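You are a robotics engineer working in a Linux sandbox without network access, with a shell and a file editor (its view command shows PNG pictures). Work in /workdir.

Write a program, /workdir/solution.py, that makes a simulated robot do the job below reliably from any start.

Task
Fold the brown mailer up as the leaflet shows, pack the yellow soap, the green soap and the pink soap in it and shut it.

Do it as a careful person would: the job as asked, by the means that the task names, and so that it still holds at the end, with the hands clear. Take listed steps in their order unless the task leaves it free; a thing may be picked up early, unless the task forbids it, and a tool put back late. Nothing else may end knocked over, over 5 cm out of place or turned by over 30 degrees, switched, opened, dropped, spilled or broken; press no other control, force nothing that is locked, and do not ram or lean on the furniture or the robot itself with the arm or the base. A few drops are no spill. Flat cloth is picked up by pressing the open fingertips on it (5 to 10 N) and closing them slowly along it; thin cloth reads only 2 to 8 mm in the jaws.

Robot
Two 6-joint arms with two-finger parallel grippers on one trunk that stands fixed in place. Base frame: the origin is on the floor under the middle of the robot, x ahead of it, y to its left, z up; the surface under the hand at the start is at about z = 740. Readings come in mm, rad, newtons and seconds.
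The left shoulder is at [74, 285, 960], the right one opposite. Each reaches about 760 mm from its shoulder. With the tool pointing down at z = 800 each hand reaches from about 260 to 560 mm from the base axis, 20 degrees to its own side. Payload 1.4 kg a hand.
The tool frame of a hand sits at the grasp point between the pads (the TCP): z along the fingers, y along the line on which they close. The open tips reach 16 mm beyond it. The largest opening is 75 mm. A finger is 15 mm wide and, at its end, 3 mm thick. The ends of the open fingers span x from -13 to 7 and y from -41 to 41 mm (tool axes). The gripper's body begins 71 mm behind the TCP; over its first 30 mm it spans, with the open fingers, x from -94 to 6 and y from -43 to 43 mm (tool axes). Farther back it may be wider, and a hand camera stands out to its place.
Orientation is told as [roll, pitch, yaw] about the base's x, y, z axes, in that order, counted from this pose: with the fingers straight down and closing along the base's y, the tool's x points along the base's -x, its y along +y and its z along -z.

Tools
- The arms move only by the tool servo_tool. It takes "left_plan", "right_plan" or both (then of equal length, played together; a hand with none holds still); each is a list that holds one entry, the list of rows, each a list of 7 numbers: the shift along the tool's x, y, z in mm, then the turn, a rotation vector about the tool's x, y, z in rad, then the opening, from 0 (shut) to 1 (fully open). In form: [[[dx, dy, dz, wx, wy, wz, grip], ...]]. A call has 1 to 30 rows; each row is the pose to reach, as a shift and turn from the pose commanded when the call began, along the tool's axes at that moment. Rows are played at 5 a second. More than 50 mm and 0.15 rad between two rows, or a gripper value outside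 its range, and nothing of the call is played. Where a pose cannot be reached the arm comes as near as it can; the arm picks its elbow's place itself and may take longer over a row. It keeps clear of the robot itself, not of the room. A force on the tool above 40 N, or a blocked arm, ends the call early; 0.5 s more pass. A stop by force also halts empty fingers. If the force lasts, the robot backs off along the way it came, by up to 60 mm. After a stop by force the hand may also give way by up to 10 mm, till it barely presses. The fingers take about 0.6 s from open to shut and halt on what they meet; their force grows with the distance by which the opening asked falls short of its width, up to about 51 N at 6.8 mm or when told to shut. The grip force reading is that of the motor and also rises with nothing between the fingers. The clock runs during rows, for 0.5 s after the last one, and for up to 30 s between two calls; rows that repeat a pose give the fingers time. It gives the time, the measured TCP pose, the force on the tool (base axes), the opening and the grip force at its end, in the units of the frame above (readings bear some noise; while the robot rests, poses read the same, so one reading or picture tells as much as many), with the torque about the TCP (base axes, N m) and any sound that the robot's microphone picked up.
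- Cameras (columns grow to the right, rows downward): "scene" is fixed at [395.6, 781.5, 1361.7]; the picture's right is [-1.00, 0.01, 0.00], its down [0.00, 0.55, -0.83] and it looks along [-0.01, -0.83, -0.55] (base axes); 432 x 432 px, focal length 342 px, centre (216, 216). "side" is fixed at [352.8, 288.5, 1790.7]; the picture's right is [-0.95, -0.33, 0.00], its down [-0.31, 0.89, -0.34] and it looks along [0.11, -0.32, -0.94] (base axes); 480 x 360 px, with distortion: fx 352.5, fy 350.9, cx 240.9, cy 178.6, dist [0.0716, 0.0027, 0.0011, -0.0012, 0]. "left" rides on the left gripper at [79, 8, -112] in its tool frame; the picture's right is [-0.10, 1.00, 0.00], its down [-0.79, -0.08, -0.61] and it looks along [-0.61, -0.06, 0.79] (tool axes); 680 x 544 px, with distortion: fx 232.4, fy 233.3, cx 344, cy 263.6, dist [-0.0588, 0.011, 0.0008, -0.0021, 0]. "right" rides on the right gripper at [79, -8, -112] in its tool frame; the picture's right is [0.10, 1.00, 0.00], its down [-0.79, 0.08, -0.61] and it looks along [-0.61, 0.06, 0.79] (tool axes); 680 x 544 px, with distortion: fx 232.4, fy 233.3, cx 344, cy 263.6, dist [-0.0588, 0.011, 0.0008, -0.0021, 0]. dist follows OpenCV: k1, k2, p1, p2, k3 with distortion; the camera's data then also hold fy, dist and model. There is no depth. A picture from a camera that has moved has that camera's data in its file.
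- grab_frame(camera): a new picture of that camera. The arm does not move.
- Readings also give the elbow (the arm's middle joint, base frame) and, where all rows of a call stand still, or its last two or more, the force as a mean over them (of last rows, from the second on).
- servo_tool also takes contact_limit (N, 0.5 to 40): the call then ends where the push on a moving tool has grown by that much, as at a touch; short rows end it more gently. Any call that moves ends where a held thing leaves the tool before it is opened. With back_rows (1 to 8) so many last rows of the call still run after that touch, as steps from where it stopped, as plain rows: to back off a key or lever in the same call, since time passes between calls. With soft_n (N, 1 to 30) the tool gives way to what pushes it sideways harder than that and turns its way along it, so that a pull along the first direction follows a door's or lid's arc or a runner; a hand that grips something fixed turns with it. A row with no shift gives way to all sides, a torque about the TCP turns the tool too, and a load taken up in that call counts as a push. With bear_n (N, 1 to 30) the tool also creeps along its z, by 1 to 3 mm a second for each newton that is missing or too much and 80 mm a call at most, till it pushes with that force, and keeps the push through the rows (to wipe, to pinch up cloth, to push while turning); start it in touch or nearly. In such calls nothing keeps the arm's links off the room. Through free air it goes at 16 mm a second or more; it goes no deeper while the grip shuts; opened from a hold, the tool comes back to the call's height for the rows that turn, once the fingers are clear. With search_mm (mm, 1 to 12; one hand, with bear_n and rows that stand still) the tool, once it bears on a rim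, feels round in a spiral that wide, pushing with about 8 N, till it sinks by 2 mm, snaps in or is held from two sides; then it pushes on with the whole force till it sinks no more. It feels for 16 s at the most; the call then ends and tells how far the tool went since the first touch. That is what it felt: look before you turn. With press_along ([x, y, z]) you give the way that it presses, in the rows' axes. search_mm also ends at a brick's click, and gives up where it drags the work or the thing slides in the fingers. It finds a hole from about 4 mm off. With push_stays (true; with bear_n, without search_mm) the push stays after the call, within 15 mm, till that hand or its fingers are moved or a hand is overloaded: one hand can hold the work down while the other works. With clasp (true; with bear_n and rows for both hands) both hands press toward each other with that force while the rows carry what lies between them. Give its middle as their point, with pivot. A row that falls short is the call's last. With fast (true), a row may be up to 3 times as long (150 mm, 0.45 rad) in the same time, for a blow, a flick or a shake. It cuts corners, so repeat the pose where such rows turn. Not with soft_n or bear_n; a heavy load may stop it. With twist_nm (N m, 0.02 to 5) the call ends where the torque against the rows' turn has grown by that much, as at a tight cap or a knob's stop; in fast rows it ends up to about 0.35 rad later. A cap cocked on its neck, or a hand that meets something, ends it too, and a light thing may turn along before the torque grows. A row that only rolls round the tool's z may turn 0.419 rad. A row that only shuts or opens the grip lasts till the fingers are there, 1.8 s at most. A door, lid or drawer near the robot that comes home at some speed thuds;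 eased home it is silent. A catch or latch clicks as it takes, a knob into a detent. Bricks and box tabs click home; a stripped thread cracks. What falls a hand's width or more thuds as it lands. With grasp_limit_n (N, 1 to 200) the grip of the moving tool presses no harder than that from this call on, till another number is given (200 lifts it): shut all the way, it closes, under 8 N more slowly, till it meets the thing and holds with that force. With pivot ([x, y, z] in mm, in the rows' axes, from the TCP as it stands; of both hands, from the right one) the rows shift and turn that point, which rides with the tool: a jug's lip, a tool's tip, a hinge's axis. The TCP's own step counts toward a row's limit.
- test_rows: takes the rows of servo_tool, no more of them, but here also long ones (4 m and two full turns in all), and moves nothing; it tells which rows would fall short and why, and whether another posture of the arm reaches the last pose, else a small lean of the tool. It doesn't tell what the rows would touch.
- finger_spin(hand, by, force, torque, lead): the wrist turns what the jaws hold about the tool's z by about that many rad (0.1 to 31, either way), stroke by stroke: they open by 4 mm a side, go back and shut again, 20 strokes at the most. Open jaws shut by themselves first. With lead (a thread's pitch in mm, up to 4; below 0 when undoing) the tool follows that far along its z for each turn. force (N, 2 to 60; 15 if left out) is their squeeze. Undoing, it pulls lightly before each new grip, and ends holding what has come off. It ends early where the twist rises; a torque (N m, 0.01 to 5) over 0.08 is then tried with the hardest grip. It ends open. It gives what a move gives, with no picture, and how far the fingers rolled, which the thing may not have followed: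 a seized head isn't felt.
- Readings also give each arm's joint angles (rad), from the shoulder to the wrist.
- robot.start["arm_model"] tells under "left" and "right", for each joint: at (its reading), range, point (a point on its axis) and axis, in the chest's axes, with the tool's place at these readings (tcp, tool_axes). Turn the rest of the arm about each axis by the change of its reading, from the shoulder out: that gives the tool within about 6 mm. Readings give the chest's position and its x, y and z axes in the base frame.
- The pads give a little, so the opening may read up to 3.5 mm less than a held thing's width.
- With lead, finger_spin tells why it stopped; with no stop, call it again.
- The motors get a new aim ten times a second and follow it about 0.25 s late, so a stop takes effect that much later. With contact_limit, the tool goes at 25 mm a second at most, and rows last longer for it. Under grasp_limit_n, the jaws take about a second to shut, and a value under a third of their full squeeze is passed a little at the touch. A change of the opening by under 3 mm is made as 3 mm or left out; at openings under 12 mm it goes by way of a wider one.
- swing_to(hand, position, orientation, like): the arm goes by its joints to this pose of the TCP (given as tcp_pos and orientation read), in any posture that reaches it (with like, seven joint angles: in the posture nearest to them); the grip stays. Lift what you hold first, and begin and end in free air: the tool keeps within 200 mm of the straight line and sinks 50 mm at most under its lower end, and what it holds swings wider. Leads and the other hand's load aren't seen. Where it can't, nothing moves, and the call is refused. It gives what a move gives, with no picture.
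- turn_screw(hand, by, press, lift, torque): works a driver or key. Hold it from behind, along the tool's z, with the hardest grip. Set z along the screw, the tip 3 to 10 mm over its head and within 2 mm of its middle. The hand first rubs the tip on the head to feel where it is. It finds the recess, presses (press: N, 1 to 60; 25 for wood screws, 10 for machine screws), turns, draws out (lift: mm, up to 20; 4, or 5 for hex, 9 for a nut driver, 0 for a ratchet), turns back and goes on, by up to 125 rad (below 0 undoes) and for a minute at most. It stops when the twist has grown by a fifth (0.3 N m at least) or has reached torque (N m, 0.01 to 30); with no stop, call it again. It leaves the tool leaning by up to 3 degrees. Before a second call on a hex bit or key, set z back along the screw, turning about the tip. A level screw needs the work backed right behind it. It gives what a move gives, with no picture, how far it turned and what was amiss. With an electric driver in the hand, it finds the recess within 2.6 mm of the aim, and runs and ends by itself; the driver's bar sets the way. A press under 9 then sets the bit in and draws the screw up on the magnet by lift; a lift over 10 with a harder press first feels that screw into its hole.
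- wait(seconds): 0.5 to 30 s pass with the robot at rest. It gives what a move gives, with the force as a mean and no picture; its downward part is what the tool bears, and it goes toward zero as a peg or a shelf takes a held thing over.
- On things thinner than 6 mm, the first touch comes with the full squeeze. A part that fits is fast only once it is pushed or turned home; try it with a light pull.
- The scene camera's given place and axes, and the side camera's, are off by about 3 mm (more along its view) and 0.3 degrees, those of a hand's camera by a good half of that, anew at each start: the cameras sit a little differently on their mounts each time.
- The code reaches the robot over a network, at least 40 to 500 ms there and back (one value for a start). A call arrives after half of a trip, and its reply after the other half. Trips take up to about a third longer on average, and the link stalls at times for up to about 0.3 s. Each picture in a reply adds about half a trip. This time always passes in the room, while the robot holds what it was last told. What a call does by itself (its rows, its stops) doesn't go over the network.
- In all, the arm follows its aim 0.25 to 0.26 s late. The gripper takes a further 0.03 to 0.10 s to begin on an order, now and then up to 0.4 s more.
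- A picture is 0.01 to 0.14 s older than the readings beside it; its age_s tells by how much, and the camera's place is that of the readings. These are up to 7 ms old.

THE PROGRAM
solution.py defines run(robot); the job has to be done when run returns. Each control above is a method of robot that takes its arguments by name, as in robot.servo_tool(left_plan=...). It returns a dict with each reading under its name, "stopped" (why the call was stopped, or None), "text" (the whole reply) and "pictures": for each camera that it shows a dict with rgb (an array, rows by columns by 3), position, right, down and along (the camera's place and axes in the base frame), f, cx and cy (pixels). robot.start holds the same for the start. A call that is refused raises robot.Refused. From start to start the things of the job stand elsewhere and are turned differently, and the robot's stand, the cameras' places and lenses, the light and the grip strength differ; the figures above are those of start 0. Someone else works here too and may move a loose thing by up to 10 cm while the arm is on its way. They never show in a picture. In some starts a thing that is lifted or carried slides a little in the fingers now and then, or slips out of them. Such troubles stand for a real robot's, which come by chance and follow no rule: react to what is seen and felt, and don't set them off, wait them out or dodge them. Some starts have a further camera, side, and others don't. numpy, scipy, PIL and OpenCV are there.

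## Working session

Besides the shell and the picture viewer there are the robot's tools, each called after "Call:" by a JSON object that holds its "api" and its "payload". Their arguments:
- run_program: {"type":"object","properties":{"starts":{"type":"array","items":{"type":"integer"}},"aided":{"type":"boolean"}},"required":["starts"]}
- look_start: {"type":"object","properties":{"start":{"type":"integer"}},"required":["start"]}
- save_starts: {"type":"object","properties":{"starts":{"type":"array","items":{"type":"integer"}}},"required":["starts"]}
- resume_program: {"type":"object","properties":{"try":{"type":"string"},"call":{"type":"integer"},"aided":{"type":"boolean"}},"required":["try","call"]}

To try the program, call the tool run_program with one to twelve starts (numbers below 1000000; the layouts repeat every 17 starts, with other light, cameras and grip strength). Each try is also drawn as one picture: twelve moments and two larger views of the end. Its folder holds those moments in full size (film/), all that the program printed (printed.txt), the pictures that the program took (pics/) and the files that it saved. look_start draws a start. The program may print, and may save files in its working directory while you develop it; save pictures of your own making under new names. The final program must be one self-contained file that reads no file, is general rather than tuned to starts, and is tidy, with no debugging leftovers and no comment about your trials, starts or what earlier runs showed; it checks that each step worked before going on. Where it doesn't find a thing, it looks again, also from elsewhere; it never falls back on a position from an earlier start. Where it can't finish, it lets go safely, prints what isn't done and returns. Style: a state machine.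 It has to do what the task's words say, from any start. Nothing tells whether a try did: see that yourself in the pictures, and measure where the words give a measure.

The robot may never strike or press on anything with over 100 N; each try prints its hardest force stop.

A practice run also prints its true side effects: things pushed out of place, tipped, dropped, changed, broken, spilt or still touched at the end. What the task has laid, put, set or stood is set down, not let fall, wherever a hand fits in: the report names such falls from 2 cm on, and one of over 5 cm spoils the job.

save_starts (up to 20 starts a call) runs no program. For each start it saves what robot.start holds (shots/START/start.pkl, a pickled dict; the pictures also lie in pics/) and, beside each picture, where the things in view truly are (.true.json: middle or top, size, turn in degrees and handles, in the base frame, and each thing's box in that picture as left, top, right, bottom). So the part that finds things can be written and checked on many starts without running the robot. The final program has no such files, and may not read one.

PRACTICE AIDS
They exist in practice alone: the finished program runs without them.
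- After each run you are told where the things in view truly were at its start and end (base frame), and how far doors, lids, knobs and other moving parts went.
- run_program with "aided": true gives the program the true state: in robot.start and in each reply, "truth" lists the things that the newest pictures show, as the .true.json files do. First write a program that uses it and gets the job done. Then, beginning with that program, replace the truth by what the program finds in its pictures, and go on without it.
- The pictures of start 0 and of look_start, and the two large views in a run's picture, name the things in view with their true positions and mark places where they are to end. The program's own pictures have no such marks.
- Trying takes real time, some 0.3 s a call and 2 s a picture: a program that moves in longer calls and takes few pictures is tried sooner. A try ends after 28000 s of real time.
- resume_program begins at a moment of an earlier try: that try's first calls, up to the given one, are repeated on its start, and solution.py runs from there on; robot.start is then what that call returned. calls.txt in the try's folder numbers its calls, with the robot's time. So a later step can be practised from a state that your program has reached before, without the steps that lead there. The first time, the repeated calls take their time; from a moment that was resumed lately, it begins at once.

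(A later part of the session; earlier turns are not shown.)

```bash
cd /workdir; sed -n 1,330p src/p3_sight.py
```

```text
# ---------------------------------------------------------------------------------------- pictures

SOAP_SIZE = vec(42, 64, 17)
SOAP_CORNERS = np.array([(x, y, z) for x in (-0.5, 0.5) for y in (-0.5, 0.5) for z in (0, 1)]) * SOAP_SIZE
ON_EDGE, ON_END = SOAP_SIZE[[2, 1, 0]], SOAP_SIZE[[2, 0, 1]]
# How a soap may come to rest: its size along x, y and z, and the height of the mat, soap or wall under it.
SOAP_RESTS = [(SOAP_SIZE, 0), (ON_EDGE, 0), (ON_END, 0), (SOAP_SIZE, 20), (ON_EDGE, 20), (SOAP_SIZE, 65)]
# Each soap's range of hues, its least saturation, and that where the picture is overexposed.
SOAP_HUES = {'yellow': (24, 75, 0.28, 0.18), 'green': (80, 175, 0.17, 0.07), 'pink': (292, 376, 0.15, 0.035)}


class View:
    """A picture and its camera. `place` is the camera's pose, and `side` names the hand that carries it."""

    def __init__(self, picture, side=None):
        self.side = side
        self.place = pose(orthonormal(np.c_[picture['right'], picture['down'], picture['along']]), picture['position'])
        self.focal = vec(picture['f'], picture.get('fy', picture['f']))
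        self.centre = vec(picture['cx'], picture['cy'])
        self.lens = np.array(picture.get('dist', np.zeros(5)), float)
        self.colour = cv2.GaussianBlur(picture['rgb'].astype(np.float32), (0, 0), 0.6)
        self.hidden = np.zeros(self.colour.shape[:2], np.uint8)
        red, green, blue = np.moveaxis(self.colour, 2, 0)
        self.hue, saturation, value = np.moveaxis(cv2.cvtColor(self.colour / 255, cv2.COLOR_RGB2HSV), 2, 0)
        self.saturation = saturation * (value > 0.1)
        total = red + blue + 12
        self.mat = (blue - red > 0.07 * total) & (green - blue < 0.03 * total)
        self.card = (self.hue > 15) & (self.hue < 62) & (self.saturation > 0.2)
        self.pale = (saturation < 0.45) & (value > 0.1) & ~self.mat

    @property
    def eye(self):
        return self.place[:3, 3]

    def coloured(self, name):
        """The saturation where the picture has a soap's hue, and where that is enough for the soap."""
        low, high, *least = SOAP_HUES[name]
        tint = self.saturation * ((self.hue - low) % 360 < high - low) * (self.hidden == 0)
        return tint, tint > np.interp(self.colour.max(2), (238, 250), least)

    def card_on_mat(self):
        """The card within the mat's outline; beyond that, wood and flooring look much the same."""
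        patches = cv2.findNonZero(cv2.morphologyEx(self.mat.astype(np.uint8), cv2.MORPH_OPEN, np.ones((15, 15))))
        if patches is None:
            return self.card
        return self.card & (cv2.fillConvexPoly(np.zeros_like(self.hidden), cv2.convexHull(patches), 1) > 0)

    def depth(self, points):
        return (points - self.eye) @ self.place[:3, 2]

    def project(self, points):
        seen = (points - self.eye) @ self.place[:3, :3]
        x, y = np.moveaxis(seen[..., :2] / np.maximum(seen[..., 2:], 1e-3), -1, 0)
        k1, k2, p1, p2, k3 = self.lens
        r2 = np.minimum(x * x + y * y, 9)
        k = 1 + r2 * (k1 + r2 * (k2 + r2 * k3))
        bent = [x * k + 2 * p1 * x * y + p2 * (r2 + 2 * x * x), y * k + p1 * (r2 + 2 * y * y) + 2 * p2 * x * y]
        return np.stack(bent, -1) * self.focal + self.centre

    def spread_out(self, mask, grid):
        """A mask of the picture as it lies on these points."""
        ahead = self.depth(grid) > 0.45 * norm(grid - self.eye, axis=-1)
        return sample(mask.astype(np.float32), self.project(grid)) * ahead

    def flatten(self, pixels):
        """Pixels as points of the plane one unit in front of the camera."""
        matrix = np.array([(self.focal[0], 0, self.centre[0]), (0, self.focal[1], self.centre[1]), (0, 0, 1)])
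        pixels = np.asarray(pixels, float).reshape(-1, 1, 2)
        return cv2.undistortPointsIter(pixels, matrix, self.lens, None, None, (3, 20, 1e-6)).reshape(-1, 2)

    def on_plane(self, pixels, height):
        rays = np.insert(self.flatten(pixels), 2, 1, axis=1) @ self.place[:3, :3].T
        return self.eye + rays * ((height - self.eye[2]) / np.minimum(rays[:, 2:], -0.01))

    def hide(self, solids):
        """Marks what these convex solids cover as not seen."""
        layer = np.zeros_like(self.hidden)
        for corners in solids:
            corners = corners[self.depth(corners) > 5]
            if len(corners) > 2:
                pixels = np.clip(self.project(corners), -2000, 3000).astype(np.int32)
                cv2.fillConvexPoly(layer, cv2.convexHull(pixels), 1)
        self.hidden |= cv2.dilate(layer, np.ones((5, 5), np.uint8))
        for mask in (self.mat, self.card, self.pale):
            mask &= self.hidden == 0

    def gradient(self, points, normals):
        """How far each point's image moves along its normal for a millimetre along each axis."""
        moved = self.project(points + 0.1 * np.eye(3)[:, None]) - self.project(points)
        return 10 * (moved * normals).sum(2).T

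    def normals(self, points, along, out):
        """Where edges lie in the picture, their normals there (toward `out`), and the pixels to a millimetre."""
        pixels = self.project(points)
        tangent = self.project(points + along) - pixels
        scale = norm(tangent, axis=1)
        normals = tangent[:, ::-1] * (1, -1) / np.maximum(scale, 1e-6)[:, None]
        return pixels, normals * np.sign(dots(self.project(points + 0.2 * out) - pixels, normals))[:, None], scale


def dots(a, b):
    return (a * b).sum(-1)


def sample(image, pixels, outside=0):
    pixels = pixels.astype(np.float32)
    return cv2.remap(image, pixels[..., 0], pixels[..., 1], cv2.INTER_LINEAR, borderValue=outside)


def nominal_mount(side):
    axes = [(0.0977 * side, -0.787, -0.6092), (0.9952, 0.0771 * side, 0.0598 * side), (0, -0.6122, 0.7907)]
    return pose(orthonormal(np.array(axes)), (79, -8 * side, -112))


def find_mount(view, width):
    """The hand camera's pose on its gripper, from the outline of the open fingers; and the share of that seen."""
    outer_z, inner_z = np.arange(12, -45, -4.0), np.arange(10, -22, -4.0)
    outer_y = np.interp(-outer_z, (-12, 8, 12, 44), (2.88, 6.45, 7.25, 20.66))
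    inner_x = (-9.2, -12.9, -16.3, -19.1, -21.7, -24.1, -26.5, -29.4)
    edges = []
    for s in (-1, 1):
        y = s * width / 2 - 0.2
        edges += [((6.8, y + s * thick, z), (0, s * slope, 1), (0, s, 0))
                  for z, thick, slope in zip(outer_z, outer_y, np.gradient(outer_y, outer_z))]
        edges += [((x, y, z), (0.8, 0, 1), -EX) for x, z in zip(inner_x, inner_z)]
        edges += [((6.3, y + s * 1.1, 15.4), EY, EZ)] * 2
    points, along, out = np.moveaxis(np.array(edges, float), 1, 0)
    view.place, shift = nominal_mount(view.side), np.zeros(3)
    for reach in (7, 4, 2):
        pixels, normals, _ = view.normals(points, along / 2, out)
        steps = np.arange(-reach - 2, reach + 2.01, 0.1)
        light = sample(view.colour.sum(2), pixels[:, None] + normals[:, None] * steps[:, None])
        rise = gaussian_filter1d(light, 6, axis=1, order=1)[:, 20:-20] * 10
        offset, clarity = steps[20:-20][rise.argmax(1)], np.clip(rise.max(1) / 40, 0, 1) ** 2
        J, change = -view.gradient(points, normals), np.zeros(3)
        for softness in (3, 2, 1, 0.5, 0.5):
            weight = clarity / (1 + ((offset - J @ change) / softness) ** 2)
            change = np.linalg.solve(J.T * weight @ J + 0.02 * np.eye(3), J.T @ (weight * offset) - 0.02 * shift)
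        shift += change
        view.place = shifted(view.place, *change)
    return view.place, weight.mean()


def mesh(xs, ys, z):
    return np.stack(np.meshgrid(xs, ys, [z], indexing='ij'), -1)[:, :, 0]


def mean_under(image, stencil):
    return cv2.filter2D(image, -1, (stencil / stencil.sum()).astype(np.float32), borderType=cv2.BORDER_CONSTANT)


def find_blank(views):
    """The flat blank's pose from any pictures of the table, and how well it fits (1 at best)."""
    grid = mesh(np.arange(-100, 1000, 4.0), np.arange(-600, 600, 4.0), TABLE + 2)
    card = sum(view.spread_out(view.card, grid) for view in views)
    mat = sum(view.spread_out(view.mat, grid) for view in views)
    card, mat = (card, mat) / np.maximum(card + mat, 1)
    stencil, found = mesh(*[np.arange(-312, 313, 4.0)] * 2, 0), []
    for yaw in range(-180, 180, 4):
        inside = (panel_at(stencil @ turn(EZ, yaw)) != 255).astype(np.float32)
        ring = cv2.dilate(inside, np.ones((9, 9))) - inside
        score = mean_under(card - 2 * mat, inside) + mean_under(mat - card, ring)
        best = np.unravel_index(score.argmax(), score.shape)
        found.append((on_table(*grid[best][:2], yaw), score[best] / 2))
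    return max(found, key=lambda item: item[1])


def on_mat(views, x, y, half_x, half_y):
    """The share of the table round (x, y) that some picture shows as bare mat."""
    grid = mesh(x + np.arange(-half_x, half_x + 1, 5), y + np.arange(-half_y, half_y + 1, 5), TABLE)
    return np.max([view.spread_out(view.mat, grid) for view in views], axis=0).mean()


def both_ways(soap):
    return soap, soap @ pose(turn(EZ, 180))


def spot_soap(view, name):
    """The likeliest pose for a soap that lies face up on the mat, and how well it fits (1 at best).

    A soap is known by its two coloured ends and the pale label between them.
    """
    grid = mesh(np.arange(180, 760, 3.0), np.arange(-560, 560, 3.0), TABLE + SOAP_SIZE[2])
    tint, vivid, pale, mat = (view.spread_out(image, grid) for image in (*view.coloured(name), view.pale, view.mat))
    stencil, found = mesh(*[np.arange(-60, 61, 3.0)] * 2, 0), []
    for yaw in range(-180, 0, 10):
        x, y, _ = np.moveaxis(stencil @ turn(EZ, yaw), -1, 0)
        label, *ends = ((np.abs(x) < 19) & (np.abs(y - at) < half) for at, half in ((0, 17), (-27, 4), (27, 4)))
        score, label_tint = mean_under(pale, label), mean_under(tint, label)
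        for end in ends:
            score *= mean_under(vivid, end) * np.clip(2.2 - 2.6 * label_tint / (mean_under(tint, end) + 0.001), 0, 1)
        ring = np.abs(np.maximum(np.abs(x) - 21, np.abs(y) - 32) - 12) < 6
        score = np.cbrt(np.abs(score)) * np.minimum(1, 0.2 + 2 * mean_under(mat, ring))
        score *= np.clip(1.1 - 3 * mean_under(mat, label), 0, 1)
        best = np.unravel_index(score.argmax(), score.shape)
        found.append((on_table(*grid[best][:2], yaw, TABLE), score[best]))
    return max(found, key=lambda item: item[1])


def fit_soap(view, guess):
    """A soap's pose (origin under its middle, y pointing away), from where its outline meets the mat."""
    hull = cv2.convexHull(view.project(apply(guess, SOAP_CORNERS * (1.3, 1.2, 1.2))).astype(np.int32))
    near = cv2.fillConvexPoly(np.zeros_like(view.hidden), hull, 1)
    body = cv2.morphologyEx((~view.mat).astype(np.uint8), cv2.MORPH_OPEN, np.ones((3, 3))) & near
    rims = cv2.findContours(body, cv2.RETR_EXTERNAL, cv2.CHAIN_APPROX_NONE)[0]
    rim = max(rims, key=len, default=np.zeros((0, 1, 2), int))[:, 0]
    rim = rim[cv2.dilate(view.mat.astype(np.uint8), np.ones((3, 3)))[rim[:, 1], rim[:, 0]] > 0]
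    if len(rim) < 20:
        return guess
    flat, distance, to_camera = view.flatten(rim[::1 + len(rim) // 100]), norm(guess[:3, 3] - view.eye), inv(view.place)

    def place(x):
        return pose(turn(EZ, x[3]) @ guess[:3, :3], guess[:3, 3] + x[:3])

    def misfit(x):
        corners = apply(to_camera @ place(x), SOAP_CORNERS)
        sides = ConvexHull(corners[:, :2] / corners[:, 2:]).equations
        doubt = (5, 5, 3 if view.side else 0.1, 6)
        return np.r_[(flat @ sides[:, :2].T + sides[:, 2]).max(1) * distance, x / doubt]

    soap = place(least_squares(misfit, np.zeros(4), loss='soft_l1', max_nfev=30).x)
    return max(both_ways(soap), key=lambda way: way[0, 1])


def find_soaps(view, names, least=0.8):
    """The poses of those of the named soaps that a picture shows face up on the mat."""
    spots = {name: spot_soap(view, name) for name in names}
    return {name: fit_soap(view, guess) for name, (guess, fit) in spots.items() if fit > least}


def soap_marks(view, name):
    """How much each pixel speaks for a soap (1 at most) or against it (-1 at most)."""
    vivid = view.coloured(name)[1]
    if name == 'yellow':  # card has nearly the same hue
        red, green, blue = np.moveaxis(view.colour, 2, 0)
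        vivid &= (green - blue) / (red + 12) > np.interp(red, (150, 250), (0.33, 0.27))
    return np.select([view.hidden > 0, vivid, view.mat, view.saturation < 0.2], [0, 1, -1, 0.4], -0.3)


def spot_fallen(views, name, frames, rests):
    """The pose and size of a soap that has come to rest in one of these ways, or None if it isn't seen.

    Rays go through a window round the most colourful place; the soap should meet the right ones before the card does.
    """
    marks = [soap_marks(view, name) for view in views]
    grid = mesh(np.arange(230, 600, 4.0), np.arange(-480, 480, 4.0), TABLE + 20)
    colour = gaussian_filter(sum(view.spread_out(mark == 1, grid) for view, mark in zip(views, marks)), 5)
    x, y, z = grid.reshape(-1, 3)[colour.argmax()]
    window = mesh(x + np.arange(-90, 91, 3.0), y + np.arange(-90, 91, 3.0), z)
    points, eyes = window.reshape(-1, 3), np.array([view.eye for view in views])[:, None]
    evidence = np.array([view.spread_out(mark, window).ravel() for view, mark in zip(views, marks)])
    card = np.array([cast(frames, view.eye, points).min(0) for view in views])
    bounds = (x - 50, x + 50), (y - 50, y + 50), (-190, 10)

    def place(guess, height):
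        on_floor = panel_at(apply(inv(frames[0]), vec(*guess[:2], TABLE))) == 0
        return on_table(*guess, TABLE + max(height, 2 * HALF * on_floor))

    def covered(soap, size):
        origins, rays = apply(inv(shifted(soap, z=size[2] / 2)), eyes), (points - eyes) @ soap[:3, :3] + 1e-9
        middle, half = np.moveaxis(-origins / rays, 2, 0), np.moveaxis(size / 2 / np.abs(rays), 2, 0)
        return evidence[(middle - half).max(0) < np.minimum((middle + half).min(0), card)]

    def fit(size, height):
        best = differential_evolution(lambda guess: -covered(place(guess, height), size).sum(), bounds,
                                      maxiter=30, seed=0, polish=False)
        lowest = size[2] + height == SOAP_SIZE[2]  # the likeliest way to rest
        return -best.fun + 0.15 * abs(best.fun) * lowest, place(best.x, height), size

    _, soap, size = max((fit(*rest) for rest in rests), key=lambda found: found[0])
    return (soap, size) if (covered(soap, size) > 0.7).sum() > 40 else None


# ------------------------------------------------------------------------------ following the mailer

Edges = namedtuple('Edges', 'panel point pixel normal offset weight')
SCORE = attrgetter('score')
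FROM_AFAR, FROM_NEAR = (24, 16, 10, 6, 4, 3), (10, 6, 4, 3)  # how many pixels away a fit seeks edges, round by round


def likeliest(favourite, others, lead=0):
    """The best-scored of these models; another has to beat the favourite by more than `lead`."""
    return max(favourite, *others, key=lambda model: model.score + lead * (model is favourite))


def visible_rim(view, frames, shown):
    """Of the rim samples in `shown`, those that a camera should see: cut edges, and creases that are bent.

    Returns their panels, places, pixels, normals and scales, whether card lies beyond them, and
    whether the picture is sure to get darker across them.
    """
    own, other = frames[RIM_PANEL], frames[RIM_NEXT]
    point = np.einsum('nij,nj->ni', own[:, :3, :3], RIM_POINT) + own[:, :3, 3]
    out, onward = (np.einsum('nij,nj->ni', frame[:, :3, :3], RIM_OUT) for frame in (own, other))
    along, distance = np.cross(own[:, :3, 2], out), norm(view.eye - point, axis=1)
    sight = (view.eye - point) / distance[:, None]
    facing, other_facing = dots(own[:, :3, 2], sight), dots(other[:, :3, 2], sight)
    face, other_face = own[:, :3, 2] * np.sign(facing)[:, None], other[:, :3, 2] * np.sign(other_facing)[:, None]
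    crease, bend = RIM_NEXT != RIM_PANEL, dots(out, onward)
    outline = crease & (facing * other_facing < 0)
    in_front = outline & (dots(onward, face) > 0)  # the panel beyond the crease hides this one
    face[in_front], facing[in_front], out[in_front] = other_face[in_front], other_facing[in_front], -onward[in_front]
    edge_on = ~crease & (np.abs(facing) < 0.12) & (dots(out, sight) > 0.3)  # only the cut shows
    out[edge_on] = face[edge_on] = -face[edge_on]
    both_seen, brow = crease & ~outline, np.cross(along, sight)
    brow *= (np.sign(dots(brow, out)) / np.maximum(norm(brow, axis=1), 0.01))[:, None]
    mitre = (face + other_face) / np.clip(1 + dots(face, other_face), 1, 2)[:, None]
    point = point + HALF * np.where(outline[:, None], brow, np.where(both_seen[:, None], mitre, face))

    def hits(points):
        t = cast(frames, view.eye, points)
        t[RIM_PANEL, np.arange(len(points))] = t[RIM_NEXT, np.arange(len(points))] = np.inf
        return t.min(0)

    pixel, normal, scale = view.normals(point, along, out)
    good = shown & (hits(point) > 1 - 1 / distance) & (edge_on | (np.abs(facing) > 0.12)) & (scale > 0.12)
    good &= (view.depth(point) > 0.4 * distance) & (pixel > 3).all(1) & (pixel + 4 < view.hidden.shape[::-1]).all(1)
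    sharp = (bend < cos(30)) & (np.abs(other_facing) > 0.2) & (RIM_PANEL != 0)
    good &= ~crease | np.where(outline, bend < cos(12), sharp)
    on_card = np.isfinite(hits(point + 5 * out)) | both_seen | ((RIM_PANEL == 0) & ~crease)
    cut_pixels = dots(out, sight) * view.focal[0] / distance * 2 * HALF
    cut_shows = ~crease & ~edge_on & (cut_pixels > 0.8) & (face[:, 2] > out[:, 2])
    return [a[good] for a in (RIM_PANEL, point, pixel, normal, scale, on_card, cut_shows)]


def find_edges(view, frames, shown, reach):
    """For each visible edge of the model, the four likeliest edges of the picture within `reach` pixels."""
    panel, point, pixel, normal, scale, on_card, cut_shows = visible_rim(view, frames, shown)
    if not len(panel):
        return Edges(panel, point, pixel, normal, np.zeros((0, 4)), np.zeros((0, 4)))
```

```bash
cd /workdir; sed -n 331,621p src/p3_sight.py
```

```text
    steps = np.arange(-reach - 4, reach + 4.01, 0.5)
    line = pixel[:, None] + normal[:, None] * steps[:, None]
    aside = (normal[:, ::-1] * (-1, 1) * np.clip(scale, 0.6, 2)[:, None])[:, None]
    colour = sum(sample(view.colour, line + k * aside) for k in (-1, 0, 1)) / 3
    red, blue = colour[..., 0], colour[..., 2]
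    warmth = (red - blue) / (red + blue + 20)
    level = np.maximum(red[:, 3:-13], red[:, 13:-3]) + 25
    drop, chill, glare = (-2 * gaussian_filter1d(tone, 1.2, axis=1, order=1)[:, 8:-8] / level
                          for tone in (red - 0.35 * blue, 0.55 * (red - blue), -blue))
    beyond = np.minimum(warmth[:, 13:-3], warmth[:, 16:])
    to_mat = np.clip((0.02 - beyond) / 0.08, 0, 1)
    to_pale = np.clip((warmth[:, 3:-13] - beyond - 0.04) / 0.08, 0, 1) * (1 - to_mat)
    score = np.where(on_card[:, None], np.where(cut_shows[:, None], drop, 0.7 * np.abs(drop)),
                     np.maximum(np.maximum(drop, chill) * (0.4 + 1.6 * to_mat), 0.4 * glare * to_pale))
    score = score * np.clip((warmth[:, 3:-13] - 0.03) / 0.08, 0, 1)
    free = cv2.dilate(sample(view.hidden, line, 1), np.ones((1, 9)))[:, 8:-8] == 0
    peak = np.zeros_like(free)
    peak[:, 1:-1] = (score[:, 1:-1] >= score[:, :-2]) & (score[:, 1:-1] > score[:, 2:])
    score = np.sqrt(np.clip(score / 0.15, 0, 1)) * (free & peak & (score > 0.02))
    best, seen = np.argsort(-score, axis=1)[:, :4], free[:, free.shape[1] // 2]
    offset, weight = steps[8:-8][best], np.take_along_axis(score, best, 1)
    return Edges(*(a[seen] for a in (panel, point, pixel, normal, offset, weight)))


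def silhouette(view, frames):
    """Where the model has card in a picture, in cells of 4 by 4 pixels."""
    mask = np.zeros(view.hidden[::4, ::4].shape, np.uint8)
    for frame, outline in zip(frames, OUTLINE):
        corners = apply(frame, outline)
        corners = corners[view.depth(corners) > 0.3 * norm(corners - view.eye, axis=1)]
        if len(corners) > 2:
            cv2.fillPoly(mask, [np.round(view.project(corners) * 4).astype(np.int32)], 1, shift=4)
    return cv2.erode(mask, np.ones((2, 2))) > 0


class Model:
    """What is known of the mailer and of the hands' true places, with its covariance.

    The state holds the mailer's place and its turn about x, y and z, the creases' angles, and for each
    arm two errors of its readings: one that stays (an offset at each joint, and a shift of the whole arm),
    and one that comes and goes as the arm moves (a shift and a turn in the tool's frame).
    """

    CREASES = slice(6, 6 + COUNT)
    STEADY = {RIGHT: np.arange(9) + 6 + COUNT, LEFT: np.arange(9) + 15 + COUNT}
    PASSING = {RIGHT: np.arange(6) + 24 + COUNT, LEFT: np.arange(6) + 30 + COUNT}
    STEADY_SD, PASSING_SD = vec(0.6, 0.6, 0.9, 3.5, 3, 3.5, 4, 4, 4), vec(2, 2, 1.6, 0.6, 0.6, 0.5)

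    def __init__(self, place):
        self.state = np.zeros(36 + COUNT)
        self.spread = np.diag(np.r_[np.ones(6 + COUNT), [*self.STEADY_SD] * 2, [*self.PASSING_SD] * 2] ** 2)
        for side in BOTH:  # in mid reach, the shift about cancels what the offsets do to the fingertips
            tie = np.eye(len(self.state))
            moves = arm_rates(side, pose(TOOL_DOWN, (400, -200 * side, 820)), np.zeros(3))[0]
            tie[np.ix_(self.STEADY[side][6:], self.STEADY[side][:6])] = -rad(moves.T)
            self.spread = tie @ self.spread @ tie.T
        self.first_spread = self.spread.copy()
        self.shown = np.ones(len(RIM_POINT), bool)
        self.locked = {}
        self.agreement, self.score, self.strain = {}, 0.0, 0.0
        self.put(place, 5, 2)
        self.loosen(0, 0.5)
        self.rest = self.state.copy(), self.spread.copy()

    def copy(self):
        return copy.deepcopy(self)

    def note_rest(self):
        """Keeps what is known while the hands are clear, to go back to if the track is lost."""
        self.rest = self.state.copy(), self.spread.copy()

    @property
    def at_rest(self):
        return self.rest[0][self.CREASES]

    @property
    def place(self):
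        return pose(rotv(rad(vec(*self.state[3:5], 0))) @ turn(EZ, self.state[5]), self.state[:3])

    @property
    def frames(self):
        return panel_frames(self.place, self.state[self.CREASES])

    def angle(self, name):
        return self.state[6 + INDEX[name]]

    def doubt(self, name):
        return np.sqrt(self.spread[6 + INDEX[name], 6 + INDEX[name]])

    def errors(self, side):
        steady, passing = self.state[self.STEADY[side]], self.state[self.PASSING[side]]
        return pose(None, steady[6:]), rad(steady[:6]), pose(rotv(rad(passing[3:])), passing[:3])

    def truly(self, side, reading):
        """Where a tool truly is that reads this pose."""
        shift, offsets, passing = self.errors(side)
        return shift @ arm_bent(side, reading, offsets) @ passing

    def as_read(self, side, T):
        """What a tool reads that is truly at this pose."""
        shift, offsets, passing = self.errors(side)
        return arm_bent(side, inv(shift) @ T @ inv(passing), -offsets)

    def reset(self, index, value, sd):
        self.state[index], self.spread[index], self.spread[:, index] = value, 0, 0
        self.spread[index, index] = np.square(sd)

    def expect(self, name, angle, sd=6):
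        self.reset(6 + INDEX[name], angle, sd)

    def put(self, place, shift_sd, turn_sd):
        self.reset([0, 1, 5], (*place[:2, 3], yaw_of(place)), (shift_sd, shift_sd, turn_sd))

    def lock(self, side):
        """A side wall has clicked home: its creases stay as they are, and its ears are out of sight."""
        self.locked |= {'floor': 0, 'front': 90, 'back': 90, ('front_ear', side): 91, ('back_ear', side): 91,
                        ('outer', side): 89.6, ('top', side): 81.5, ('inner', side): 98.5}
        for ear in (INDEX['front_ear', side], INDEX['back_ear', side]):
            self.shown &= (RIM_PANEL != ear) & (RIM_NEXT != ear)
        self.loosen(0, 0.5)

    def cover_floor(self):
        """Soaps hide the foot of the walls from within."""
        self.shown &= ((RIM_PANEL != 0) | (RIM_NEXT != 0)) & (np.abs(RIM_POINT[:, 0]) < 212)

    def hand_moved(self, side, amount):
        """The passing error fades, and a new one takes its place; `amount` is about 1 for a long move."""
        index, kept = self.PASSING[side], np.exp(-amount)
        self.state[index] *= kept
        self.spread[index] *= kept
        self.spread[:, index] *= kept
        self.spread[index, index] += (1 - kept ** 2) * self.PASSING_SD ** 2

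    def loosen(self, slid, tipped):
        """Allows for what may have happened since the last look: a slide in mm, and a tilt in degrees."""
        index = [0, 1, 5]
        self.spread[index, index] += vec(slid, slid, 0.4 * slid) ** 2
        self.reset([2, 3, 4], (TABLE + HALF, 0, 0), (1.2 * tipped, tipped, tipped))
        index = np.arange(7, 6 + COUNT)
        self.spread[index, index] += np.clip(36 - self.spread[index, index], 0, 2.25)
        for name, angle in self.locked.items():
            self.expect(name, angle, 1)
        if self.angle('floor') < 8:
            self.expect('floor', 0, 1e-3)
        for side in BOTH:
            self.hand_moved(side, 0.02)
            self.unlearn(side, 0.004)

    def unlearn(self, side, share):
        """Doubts a hand's steady error again, by this share of the doubt that there was at first."""
        block = np.ix_(self.STEADY[side], self.STEADY[side])
        self.spread[block] += share * self.first_spread[block]

    def aim(self, view):
        """Puts a hand's camera where the model has it."""
        view.place = self.truly(view.side, view.reading) @ view.mount

    def jacobian(self, view, frames, edges):
        """How the edges move across the picture, in pixels for a unit of each part of the state."""
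        pull, J = view.gradient(edges.point, edges.normal), np.zeros((len(edges.point), len(self.state)))
        axes = np.einsum('kij,kj->ki', frames[:, :3, :3], AXIS)
        pivots = np.einsum('kij,kj->ki', frames[:, :3, :3], PIVOT) + frames[:, :3, 3]
        hand = self.truly(view.side, view.reading)
        moves, turns = arm_rates(view.side, view.reading, np.zeros(3))
        twist = np.cross(edges.point - hand[:3, 3], pull)
        J[:, :3], J[:, 3:6] = pull, rad(np.cross(edges.point - self.state[:3], pull))
        levers = edges.point[:, None] - pivots
        J[:, self.CREASES] = rad(dots(np.cross(levers, pull[:, None]), axes)) * MOVES[edges.panel]
        J[:, self.STEADY[view.side]] = -np.hstack([rad(pull @ moves.T + twist @ turns.T), pull])
        J[:, self.PASSING[view.side]] = -np.hstack([pull @ hand[:3, :3], rad(twist) @ hand[:3, :3]])
        return J

    def fitted(self, views, reaches, start=None):
        """The model after these pictures: fitted to their edges from `start`, within ever fewer pixels."""
        new, certainty = self.copy(), np.linalg.inv(self.spread)
        new.state = (self.state if start is None else start).copy()
        for reach in reaches:
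            frames, rows = new.frames, []
            for view in views:
                new.aim(view)
                edges = find_edges(view, frames, self.shown, reach)
                rows.append((new.jacobian(view, frames, edges), edges.offset, edges.weight))
            J, offset, weight = (np.vstack(part) for part in zip(*rows))
            change = np.zeros(len(self.state))
            for width in np.geomspace(0.7 * reach, max(0.8, 0.2 * reach), 6):
                likeness = weight * np.exp(-0.5 * ((offset - (J @ change)[:, None]) / width) ** 2)
                share = weight * likeness / (likeness.sum(1, keepdims=True) + 0.15) / max(4, width ** 2)
                new.spread = np.linalg.inv(J.T * share.sum(1) @ J + certainty)
                change = new.spread @ (J.T @ dots(share, offset) + certainty @ (self.state - new.state))
            new.state += change
        new.judge(views)
        strain = new.state - self.state
        new.strain = strain @ certainty @ strain
        new.score -= 0.5 * new.strain
        return new

    def judge(self, views):
        """Scores the model against pictures, by its edges and by the card and the mat under its outline."""
        frames, self.agreement, self.score = self.frames, {}, 0.0
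        for view in views:
            self.aim(view)
            edges = find_edges(view, frames, self.shown, 3)
            found, sought = (edges.weight * (np.abs(edges.offset) <= 1.5)).max(1, initial=0).sum(), len(edges.panel)
            cells = silhouette(view, frames)
            card, mat = view.card[::4, ::4][cells].sum(), view.mat[::4, ::4][cells].sum()
            self.score += found - 0.35 * sought + (card - 2 * mat) / 35
            self.agreement[view.side] = found / (sought + 10) - 2 * mat / (card + mat + 1)

    def updated(self, views):
        """The best fit to these pictures, tried from several places and from several angles of each doubtful crease."""
        def tried(start, prior=self):
            return prior.fitted(views, FROM_NEAR, start)

        def bent(model, name, angle):
            return np.where(np.arange(len(model.state)) == 6 + INDEX[name], angle, model.state)

        best = likeliest(self.fitted(views, FROM_AFAR), map(tried, [self.state, *self.around((0, 1, 5), 1.6)]))
        doubtful = [name for name in INDEX if self.doubt(name) > 8]
        for name in doubtful:
            step = 6 if name in ('back', 'lid') else 14
            for angle in self.angle(name) + np.arange(-2.2 * self.doubt(name), 2.2 * self.doubt(name), step):
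                if -30 < angle < 175 and abs(angle - best.angle(name)) > step / 2:
                    best = likeliest(best, [tried(bent(best, name, angle))])
        best = likeliest(best, [tried(best.state)])
        bent_since = [name for name, i in INDEX.items()
                      if self.doubt(name) > 6.5 and abs(self.at_rest[i] - best.angle(name)) > 20]
        for names in [[name] for name in bent_since] + [bent_since] * (len(bent_since) > 1):
            unmoved, start = self.copy(), best.state.copy()  # creases may have stayed as they were
            for name in names:
                unmoved.expect(name, self.at_rest[INDEX[name]])
                start[6 + INDEX[name]] = unmoved.angle(name)
            best = likeliest(best, [tried(start, unmoved)], 8)
        return best

    def around(self, index, times):
        """The states that lie so many standard deviations to either side, in each of these parts."""
        return [self.state + k * self.spread[i] / np.sqrt(self.spread[i, i]) for i in index for k in (-times, times)]

    def strayed(self, views, side):
        """The best fit to these pictures if one hand may be unusually far from its reading."""
        wide, index = self.copy(), self.PASSING[side]
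        wide.spread[index, index] += (5 * self.PASSING_SD) ** 2
        wide.unlearn(side, 0.3)
        return max((wide.fitted(views, FROM_AFAR, start) for start in wide.around(index[:5], 2)), key=SCORE)

    def with_creases(self, angles, sd):
        """A copy in which the creases that are not locked are expected at these angles."""
        new = self.copy()
        for name in INDEX.keys() - self.locked.keys():
            new.expect(name, angles[INDEX[name]], sd)
        return new

    def sprung_back(self):
        """A doubtful copy in which what the hands were bending has been let go."""
        now = self.state[self.CREASES]
        return self.with_creases(np.clip(0.62 * (now - 12), np.minimum(self.at_rest, now), now), 25)

    def refound(self, views):
        """The best fit to these pictures if a step has failed: it may have done nothing, or toppled the blank."""
        old, guesses = self.copy(), [self.at_rest, self.state[self.CREASES]]
        old.state, old.spread = copy.deepcopy(self.rest)
        old.loosen(0, 0.5)
        for side in BOTH:
            old.hand_moved(side, 3)
        if not self.locked and self.at_rest[INDEX['back']] > 25:
            guesses = [np.r_[floor, angles[1:]] for angles in guesses for floor in (0, self.at_rest[INDEX['back']])]
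        best = max((old.with_creases(angles, 6).moved(views) for angles in np.unique(guesses, axis=0)), key=SCORE)
        return max(best, best.with_creases(best.state[self.CREASES], 25).updated(views), key=SCORE)

    def moved(self, views):
        """The best fit to these pictures if the mailer may have been moved by as much as 12 cm."""
        for view in views:
            self.aim(view)
        frames, centre = inv(self.place) @ self.frames, self.state[[0, 1, 5]]
        gains = [(1.0 * view.card_on_mat() - view.mat)[::4, ::4] for view in views]

        def covered(spot):
            return sum(gain[silhouette(view, on_table(*spot) @ frames)].sum() for view, gain in zip(views, gains))

        shifts = range(-120, 121, 30)
        spots = [centre + (x, y, yaw) for x in shifts for y in shifts for yaw in (-24, 0, 24)]
        fits = []
        for spot in sorted(spots, key=covered)[-3:]:
            for size in (1, 1, 0.5, 0.5, 0.25, 0.25):
                spot = max([spot, *(spot + size * np.vstack([np.eye(3), -np.eye(3)]) * (16, 16, 9))], key=covered)
            moved = self.copy()
            moved.put(on_table(*spot), 10, 5)
            fits.append(moved.updated(views))
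        return max(fits, key=SCORE)
```

```bash
cd /workdir; cat src/p4_motion.py src/p5_poses.py
```

```text
# ------------------------------------------------------------------------------------------ motion

MOST_ROWS = 30


class Trouble(Exception):
    """A step did not go as planned."""


def cut_up(starts, paths, step, angle):
    """The hands' paths of (pose, opening) in rows of at most this step and angle, keeping pace with each other."""
    rows, last = {side: [] for side in paths}, dict(starts)
    for i in range(max(map(len, paths.values()))):
        goals = {side: path[min(i, len(path) - 1)] for side, path in paths.items()}
        spans = [np.divide(apart(last[side][0], T), (step, angle)) for side, (T, _) in goals.items()]
        count = max(1, int(np.ceil(np.max(spans) - 1e-6)))
        for side, (T, grip) in goals.items():
            start, old_grip = last[side]
            rows[side] += [(on_the_way(side, start, T, t), old_grip + t * (grip - old_grip))
                           for t in np.arange(1, count + 1) / count]
        last = goals
    return rows


class Arms:
    """Moves the arms through poses as they are read, ahead of the friction in their joints."""

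    def __init__(self, robot):
        self.robot, self.reply, self.heard = robot, robot.start, ''
        self.goal = {side: self.reading(side) for side in BOTH}
        self.sent = dict(self.goal)  # the goal with the allowance for friction
        self.grip = {side: min(self.width(side), WIDEST) for side in BOTH}
        self.lag = {side: np.zeros(6) for side in BOTH}
        self.adrift = set(BOTH)  # hands whose commanded pose is only roughly known

    def reading(self, side):
        name = SIDE_NAME[side]
        R = Rotation.from_euler('xyz', self.reply[name + '_orientation']).as_matrix()
        return pose(R @ TOOL_DOWN, self.reply[name + '_tcp_pos'])

    def width(self, side):
        return self.reply[SIDE_NAME[side] + '_gripper_width']

    def call(self, name, **arguments):
        self.reply = getattr(self.robot, name)(**arguments)
        self.heard += self.reply['text']

    def wait(self, seconds):
        self.call('wait', seconds=seconds)

    def swing(self, side, T):
        """Goes to a pose by the joints, which also makes the commanded pose known again."""
        self.call('swing_to', hand=SIDE_NAME[side], position=T[:3, 3].tolist(),
                  orientation=Rotation.from_matrix(T[:3, :3] @ TOOL_DOWN).as_euler('xyz').tolist(),
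                  like=np.insert(arm_angles(side, T)[0], 2, 0).tolist())
        self.goal[side] = self.sent[side] = self.reading(side) if self.reply['stopped'] else T
        if not self.reply['stopped']:
            self.adrift.discard(side)

    def settle(self, side):
        """Takes stock of a hand that rests in free air."""
        if apart(self.goal[side], self.reading(side))[0] > 8:
            self.adrift.add(side)
        self.goal[side] = self.reading(side)
        if side in self.adrift:
            self.sent[side] = arm_bent(side, self.goal[side], self.lag[side])
        self.lag[side] = arm_angles(side, self.sent[side])[0] - arm_angles(side, self.goal[side])[0]

    def ahead(self, side, rows):
        """The rows with each joint commanded ahead by as much as it will trail."""
        last = arm_angles(side, self.goal[side])[0]
        for T, grip in rows:
            q = arm_angles(side, T)[0]
            share = np.minimum(1, np.abs(q - last) / rad(0.15))
            self.lag[side] += share * (np.sign(q - last) * JOINT_LAG - self.lag[side])
            last = q
            yield within_reach(side, arm_bent(side, T, self.lag[side])), grip

    def play(self, rows, **options):
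        """Plays each hand's rows of (pose, opening) in one call. Returns how many were played, and what was amiss."""
        plans = {}
        for side, part in rows.items():
            steps = [(inv(self.sent[side]) @ T, np.clip(grip / WIDEST, 0, 1)) for T, grip in part]
            plans[SIDE_NAME[side] + '_plan'] = [[np.r_[T[:3, 3], logr(T[:3, :3]), grip].tolist() for T, grip in steps]]
        self.call('servo_tool', **plans, **options)
        stopped, amiss = self.reply['stopped'] or '', None
        short = re.search(r'(\w+) hand out of reach.* short by (\S+) mm and (\S+) rad', self.reply['text'])
        last = re.search(r'row (\d+)', stopped or (short[0] if short else ''))
        done = int(last[1]) if last else MOST_ROWS
        for side, part in rows.items():
            self.sent[side], self.grip[side] = part[:done][-1]
        for side, name in SIDE_NAME.items():
            if stopped or short and short[1] == name:
                self.sent[side] = self.reading(side)
                self.adrift.add(side)
        if any(f'({SIDE_NAME[side]} hand): the held thing left' in stopped and self.grip[side] > 0 for side in BOTH):
            return done, None  # open fingers lose nothing
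        if short and (float(short[2]) > 3 or float(short[3]) > 0.07):
            amiss = short[0]
        return done, stopped or amiss

    def follow(self, paths, step, **options):
        """Plays each hand's path of (pose, opening). Returns why it ended early, or None."""
        rows = cut_up({side: (self.goal[side], self.grip[side]) for side in paths}, paths, step, min(7.5, step / 2.2))
        rows = {side: list(self.ahead(side, rows[side])) for side in paths}
        while any(rows.values()):
            rows = cut_up({side: (self.sent[side], self.grip[side]) for side in paths}, rows, 49, 8.4)
            done, amiss = self.play({side: part[:MOST_ROWS] for side, part in rows.items()}, **options)
            if amiss:
                self.goal |= {side: self.reading(side) for side in paths}
                return amiss
            rows = {side: part[done:] for side, part in rows.items()}
        self.goal |= {side: path[-1][0] for side, path in paths.items()}
        return None


TIP = vec(1.5, 0, 18)  # the end of the shut fingers, in the tool's frame
Way = namedtuple('Way', 'pose grip force point place', defaults=(None, None, TIP, None))
Way.__doc__ = """A pose for the right hand in the mailer's frame (or in that of `place`); the left hand mirrors it.

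On the way there the opening goes to `grip`, and the tool's `point` comes to push with `force`.
"""
Load = namedtuple('Load', 'name corners lean origin')
Load.__doc__ = "A soap in a hand: its name, its corners in the tool's frame, the lean of the grip, and where it lay."


def mirrored(side, T):
    return np.diag([side, 1, 1, 1]) @ T @ np.diag([1, side, 1, 1])


def each(sides):
    return sides if isinstance(sides, tuple) else (sides,)


class Hands:
    """Moves the hands in the mailer's frame, and keeps the model up to date from their cameras."""

    def __init__(self, robot):
        self.robot, self.arms = robot, Arms(robot)
        self.model = Model(on_table(*HOME))
        self.mount = {side: nominal_mount(side) for side in BOTH}
        self.meant = dict(self.arms.goal)  # the goals without what is added for pushing
        self.load = {}
        self.pinching = set()

    def true_pose(self, side):
        return self.model.truly(side, self.arms.reading(side))

    def real(self, side):
        """Where the hand is, as a pose for a Way."""
        return mirrored(side, inv(self.model.place) @ self.true_pose(side))

    def held(self, side):
        """Where the hand was last sent, as a pose for a Way."""
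        return mirrored(side, inv(self.model.place) @ self.model.truly(side, self.meant[side]))

    def for_arm(self, side, way):
        """A Way's pose as the arm will read it, without and with what is added for pushing."""
        place = self.model.place if way.place is None else way.place
        T = self.model.as_read(side, place @ mirrored(side, way.pose))
        if way.force is None:
            return T, T
        force = place[:3, :3] @ (way.force * vec(side, 1, 1))
        return T, arm_bent(side, T, arm_give(side, T, force, way.point * vec(1, side, 1)))

    def move(self, sides, *ways, grip=None, step=45, hold=0, may_stop=False, **options):
        """Takes one hand or both through Ways or plain poses, or through what a function gives for each side.

        The opening goes to `grip` at once, rows are at most `step` mm long, and the last one is played
        `hold` more times. An early end raises Trouble, unless it is a stop and `may_stop` is set.
        """
        paths, meant = {}, {}
        for side in each(sides):
            opening = self.arms.grip[side] = self.arms.grip[side] if grip is None else grip
            paths[side] = []
            for way in ways[0](side) if callable(ways[0]) else ways:
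                way = way if isinstance(way, Way) else Way(way)
                opening = opening if way.grip is None else min(way.grip, WIDEST)
                meant[side], goal = self.for_arm(side, way)
                paths[side].append((goal, opening))
            paths[side] += paths[side][-1:] * hold
        ended = self.arms.follow(paths, step, **options)
        for side in paths:
            self.model.hand_moved(side, 0.04 + np.dot(apart(self.meant[side], meant[side]), (1 / 400, 1 / 60)))
            self.meant[side] = self.arms.goal[side] if ended else meant[side]
        if ended and not (may_stop and self.arms.reply['stopped']):
            raise Trouble(ended)
        self.check_pinches()

    def jaws(self, sides, grip, **options):
        """Changes the opening where the hands are."""
        for side in each(sides):
            self.arms.grip[side] = grip
        self.arms.follow({side: [(self.arms.goal[side], grip)] for side in each(sides)}, 45, **options)

    def pinch(self, sides):
        """Shuts the fingers on card."""
        self.jaws(sides, 0)
        self.pinching.update(each(sides))
        self.check_pinches()

    def check_pinches(self):
        self.pinching = {side for side in self.pinching if self.arms.grip[side] == 0}
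        if any(self.arms.width(side) < 0.8 for side in self.pinching):
            raise Trouble('the card is not in the fingers')

    def let_go(self, sides, grip=30, distance=50):
        self.jaws(sides, grip)
        self.move(sides, lambda side: [backed(self.real(side), distance)])

    def view_of(self, picture, side=None):
        """A picture as a View in which the grippers, and a soap in them, are marked."""
        view = View(picture, side)
        if side:
            view.reading, view.mount = self.arms.reading(side), self.mount[side]
            self.model.aim(view)
        for hand in BOTH:
            parts = hand_parts(self.arms.width(hand))[:-1 if hand == side else None]
            parts += [self.load[hand].corners] if hand in self.load else []
            view.hide([apply(self.true_pose(hand), part) for part in parts])
        return view

    def picture(self, camera):
        return self.robot.grab_frame(camera=camera)['pictures'][camera]

    def snap(self, side):
        return self.view_of(self.picture(SIDE_NAME[side]), side)

    def look(self, sides, slid=3, tipped=0.5, free=True, least=0.25, farthest=40):
        """Fits the model to new pictures; `slid` and `tipped` tell how far the mailer may have moved."""
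        self.arms.wait(0.5)
        for side in each(sides) if free else ():
            self.arms.settle(side)
            self.meant[side] = self.arms.goal[side]
        views = [self.snap(side) for side in each(sides)]
        self.model.loosen(slid, tipped)
        best = self.model.updated(views)
        doubted = [view.side for view in views if best.agreement[view.side] < 0.5 or best.strain > 60]
        if doubted:
            best = likeliest(best, [self.model.moved(views), *(best.strayed(views, side) for side in doubted)], 30)
        if min(best.agreement.values()) < max(least, 0.38):
            best = likeliest(best, [self.model.refound(views)], 70)
        if min(best.agreement.values()) < least:
            raise Trouble('the mailer is not as expected')
        if apart(best.place, self.model.place)[0] > farthest:
            raise Trouble('the mailer has moved')
        self.model = best
        return views


# ------------------------------------------------------------------------------------------- poses
# All are for the right hand, in the mailer's frame: x is outward, y away from the robot, z up.

HOME = 388.0, 0.0  # where both arms reach all round the mailer
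CARRY = 30  # how high a soap is carried over the mat
SLOT = 53  # the spacing of the packed soaps
SOAP_LEAN = 27  # the lean of a grip that keeps the hand clear of the upright lid
FLOOR_EDGE = vec(98.3, 0, -HALF)
BACK_CREASE = vec(0, WALL_Y, 0)


def from_front(point, inward=0, away=0, at=TIP):
    """Fingers down and closing along x, the camera on the robot's side; the tips lean inward and away."""
    R = turn(EY, inward) @ turn(EX, away)
    return tool(vec(*point), R @ -EZ, R @ -EY, at)


def from_side(point, inward=0, away=0, at=TIP):
    """Fingers down and closing along y, the camera on the outer side; the tips lean inward and away."""
    R = turn(EX, away) @ turn(EY, inward)
    return tool(vec(*point), R @ -EZ, R @ EX, at)


READY = from_front((160, -25, 170), 28, 8)
LOOKOUTS = [shifted(READY, *shift) for shift in ((0, 0, 30), (50, -40, 50), (-20, 40, 40), (70, 30, 20))]


def at_back_ear(out, z, lean, push=0, lift=0):
    """The outer fingertip at a back ear, `out` from the middle, pushing outward and upward."""
    pad = vec(1.5, -15, 18)
    return Way(from_front((out, 76, z), lean, at=pad), 30, vec(push, 0, lift), pad)


def at_front_wall(out, z, lean, push=0, lift=0, grip=30):
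    """The same at the front wall."""
    pad = vec(5.5, grip / 2, 17.5)
    return Way(from_side((32, -out, z), np.interp(out, (35, 65), (30, 20)), lean, pad), grip, vec(0, -push, lift), pad)


def on_back_ear(angle, away, out, along):
    """A grip on a standing back ear while the back wall is at this angle."""
    return from_front(apply(about(BACK_CREASE, EX, angle), (EAR_X, WALL_Y + along, out)), 0, away)


def on_front_wall(angle, clear=0):
    reach = 39 + clear
    return from_side((65 + clear * sin(22), -WALL_Y - reach * cos(angle), reach * sin(angle)), 22, 90 - angle)


def at_front_ear(angle, force=0, z=38):
    """The shut fingers' side against the outer face of a standing front ear."""
    along, inward = vec(cos(angle), sin(angle), 0), vec(-sin(angle), cos(angle), 0)
    corner = vec(-5.5, np.interp(angle, (60, 110), (14, -5.3)), 0)
    return Way(from_front(vec(EAR_X, -WALL_Y, z) + 33 * along - HALF * inward - corner), force=force * inward)


def roller(spot, inward=0, away=28, grip=0, y=-8):
    """The inner fingertip at (x, z), where it rolls a side wall."""
    return Way(from_front((spot[0], y, spot[1]), inward, away, (1.5, grip / 2, 17)), grip)


def under_strip(outer, top, inner, along):
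    """The place (x, z) on the outer face of the inner wall when a side strip's creases have these angles."""
    a, b, c = np.cumsum((outer, top, inner))
    return vec(98.3 + 63 * cos(a) + 6.8 * cos(b) + along * cos(c) + 2.5 * sin(c),
               63 * sin(a) + 6.8 * sin(b) + along * sin(c) - 2.5 * cos(c))


OVER_WALL = roller(under_strip(90, 25, 62, 40), 27, grip=60)


def behind_wall(angle, out=0, up=0):
    """The outer fingertip behind an outer wall at this angle, and the inner one above the curled strip."""
    lean = np.interp(angle, (70, 85), (45, 35))
    outer = vec(98.3 + 50 * cos(angle) + 3 * sin(angle) + out, 50 * sin(angle) - 3 * cos(angle) + up)
    return roller(outer + WIDEST * vec(-cos(lean), sin(lean)), lean, 20, WIDEST)


def on_soap(away, z=0, y=0):
    """A grip across a soap, in the soap's frame."""
    return from_front((0, y - 13 * away / 27, 2 + z), 0, away, (6.5, 0, 16.5))


def over_slot(slot, z, y=0):
    """The grip of packing, `z` above the mailer's floor. In an outer slot it leans away from the side wall."""
    return shifted(pose(turn(EY, -10 * slot)) @ on_soap(SOAP_LEAN), SLOT * slot, 4 + y, HALF + 3.5 * abs(slot) + z)


def lid_frame(lid):
    """Axes on the lid's crease: z along the lid, y out of its printed face."""
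    return pose(turn(EX, lid), (0, WALL_Y, WALL_HEIGHT))


def tuck_frame(lid, tuck):
    return lid_frame(lid) @ pose(turn(EX, tuck), (0, 0, LID_LENGTH))


def on_wing(wing, lid=0):
    return lid_frame(lid) @ pose(turn(EZ, -wing), (86.5, 0, 0)) @ from_side((27, 0, 58), 48)


def on_tuck(lid, tuck):
    return tuck_frame(lid, tuck) @ from_side((50, 0, 26), 45)


def across(a, b, z, at):
    """The Way that has one fingertip at a and the other at b, with the fingers about along z."""
    y = unit(b - a)
    z = unit(z - (z @ y) * y)
    return Way(tool((a + b) / 2, z, np.cross(y, z), at), norm(b - a))


def round_wing(lid, tuck, x, out, along, clear):
    """The outer fingertip beside a wing, the inner one `clear` above the tuck."""
    outer, inner = apply(lid_frame(lid), (x, -out, along)), apply(tuck_frame(lid, tuck), (x - 33, HALF + clear, 17))
    return across(outer, inner, vec(-0.6, sin(0.6 * lid + 5), -cos(0.6 * lid + 5)), (2, 0, 16.5))


def on_lid(lid, along, x=0, clear=0):
    return apply(lid_frame(lid), (x, HALF + clear, along))


def poke(point, inward, away):
    """The shut fingertips at a point."""
    return Way(from_side(point, inward, away, (4, 0, 17.5)), 0)


def fork(y, z, away, grip, press=0):
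    """The front fingertip at (y, z), where it draws the tuck in; the other one may press on the lid."""
    return Way(from_side((4, y, z), 25, away, (5, grip / 2, 16.5)), grip, -press * vec(0, 0.4, 1))
```

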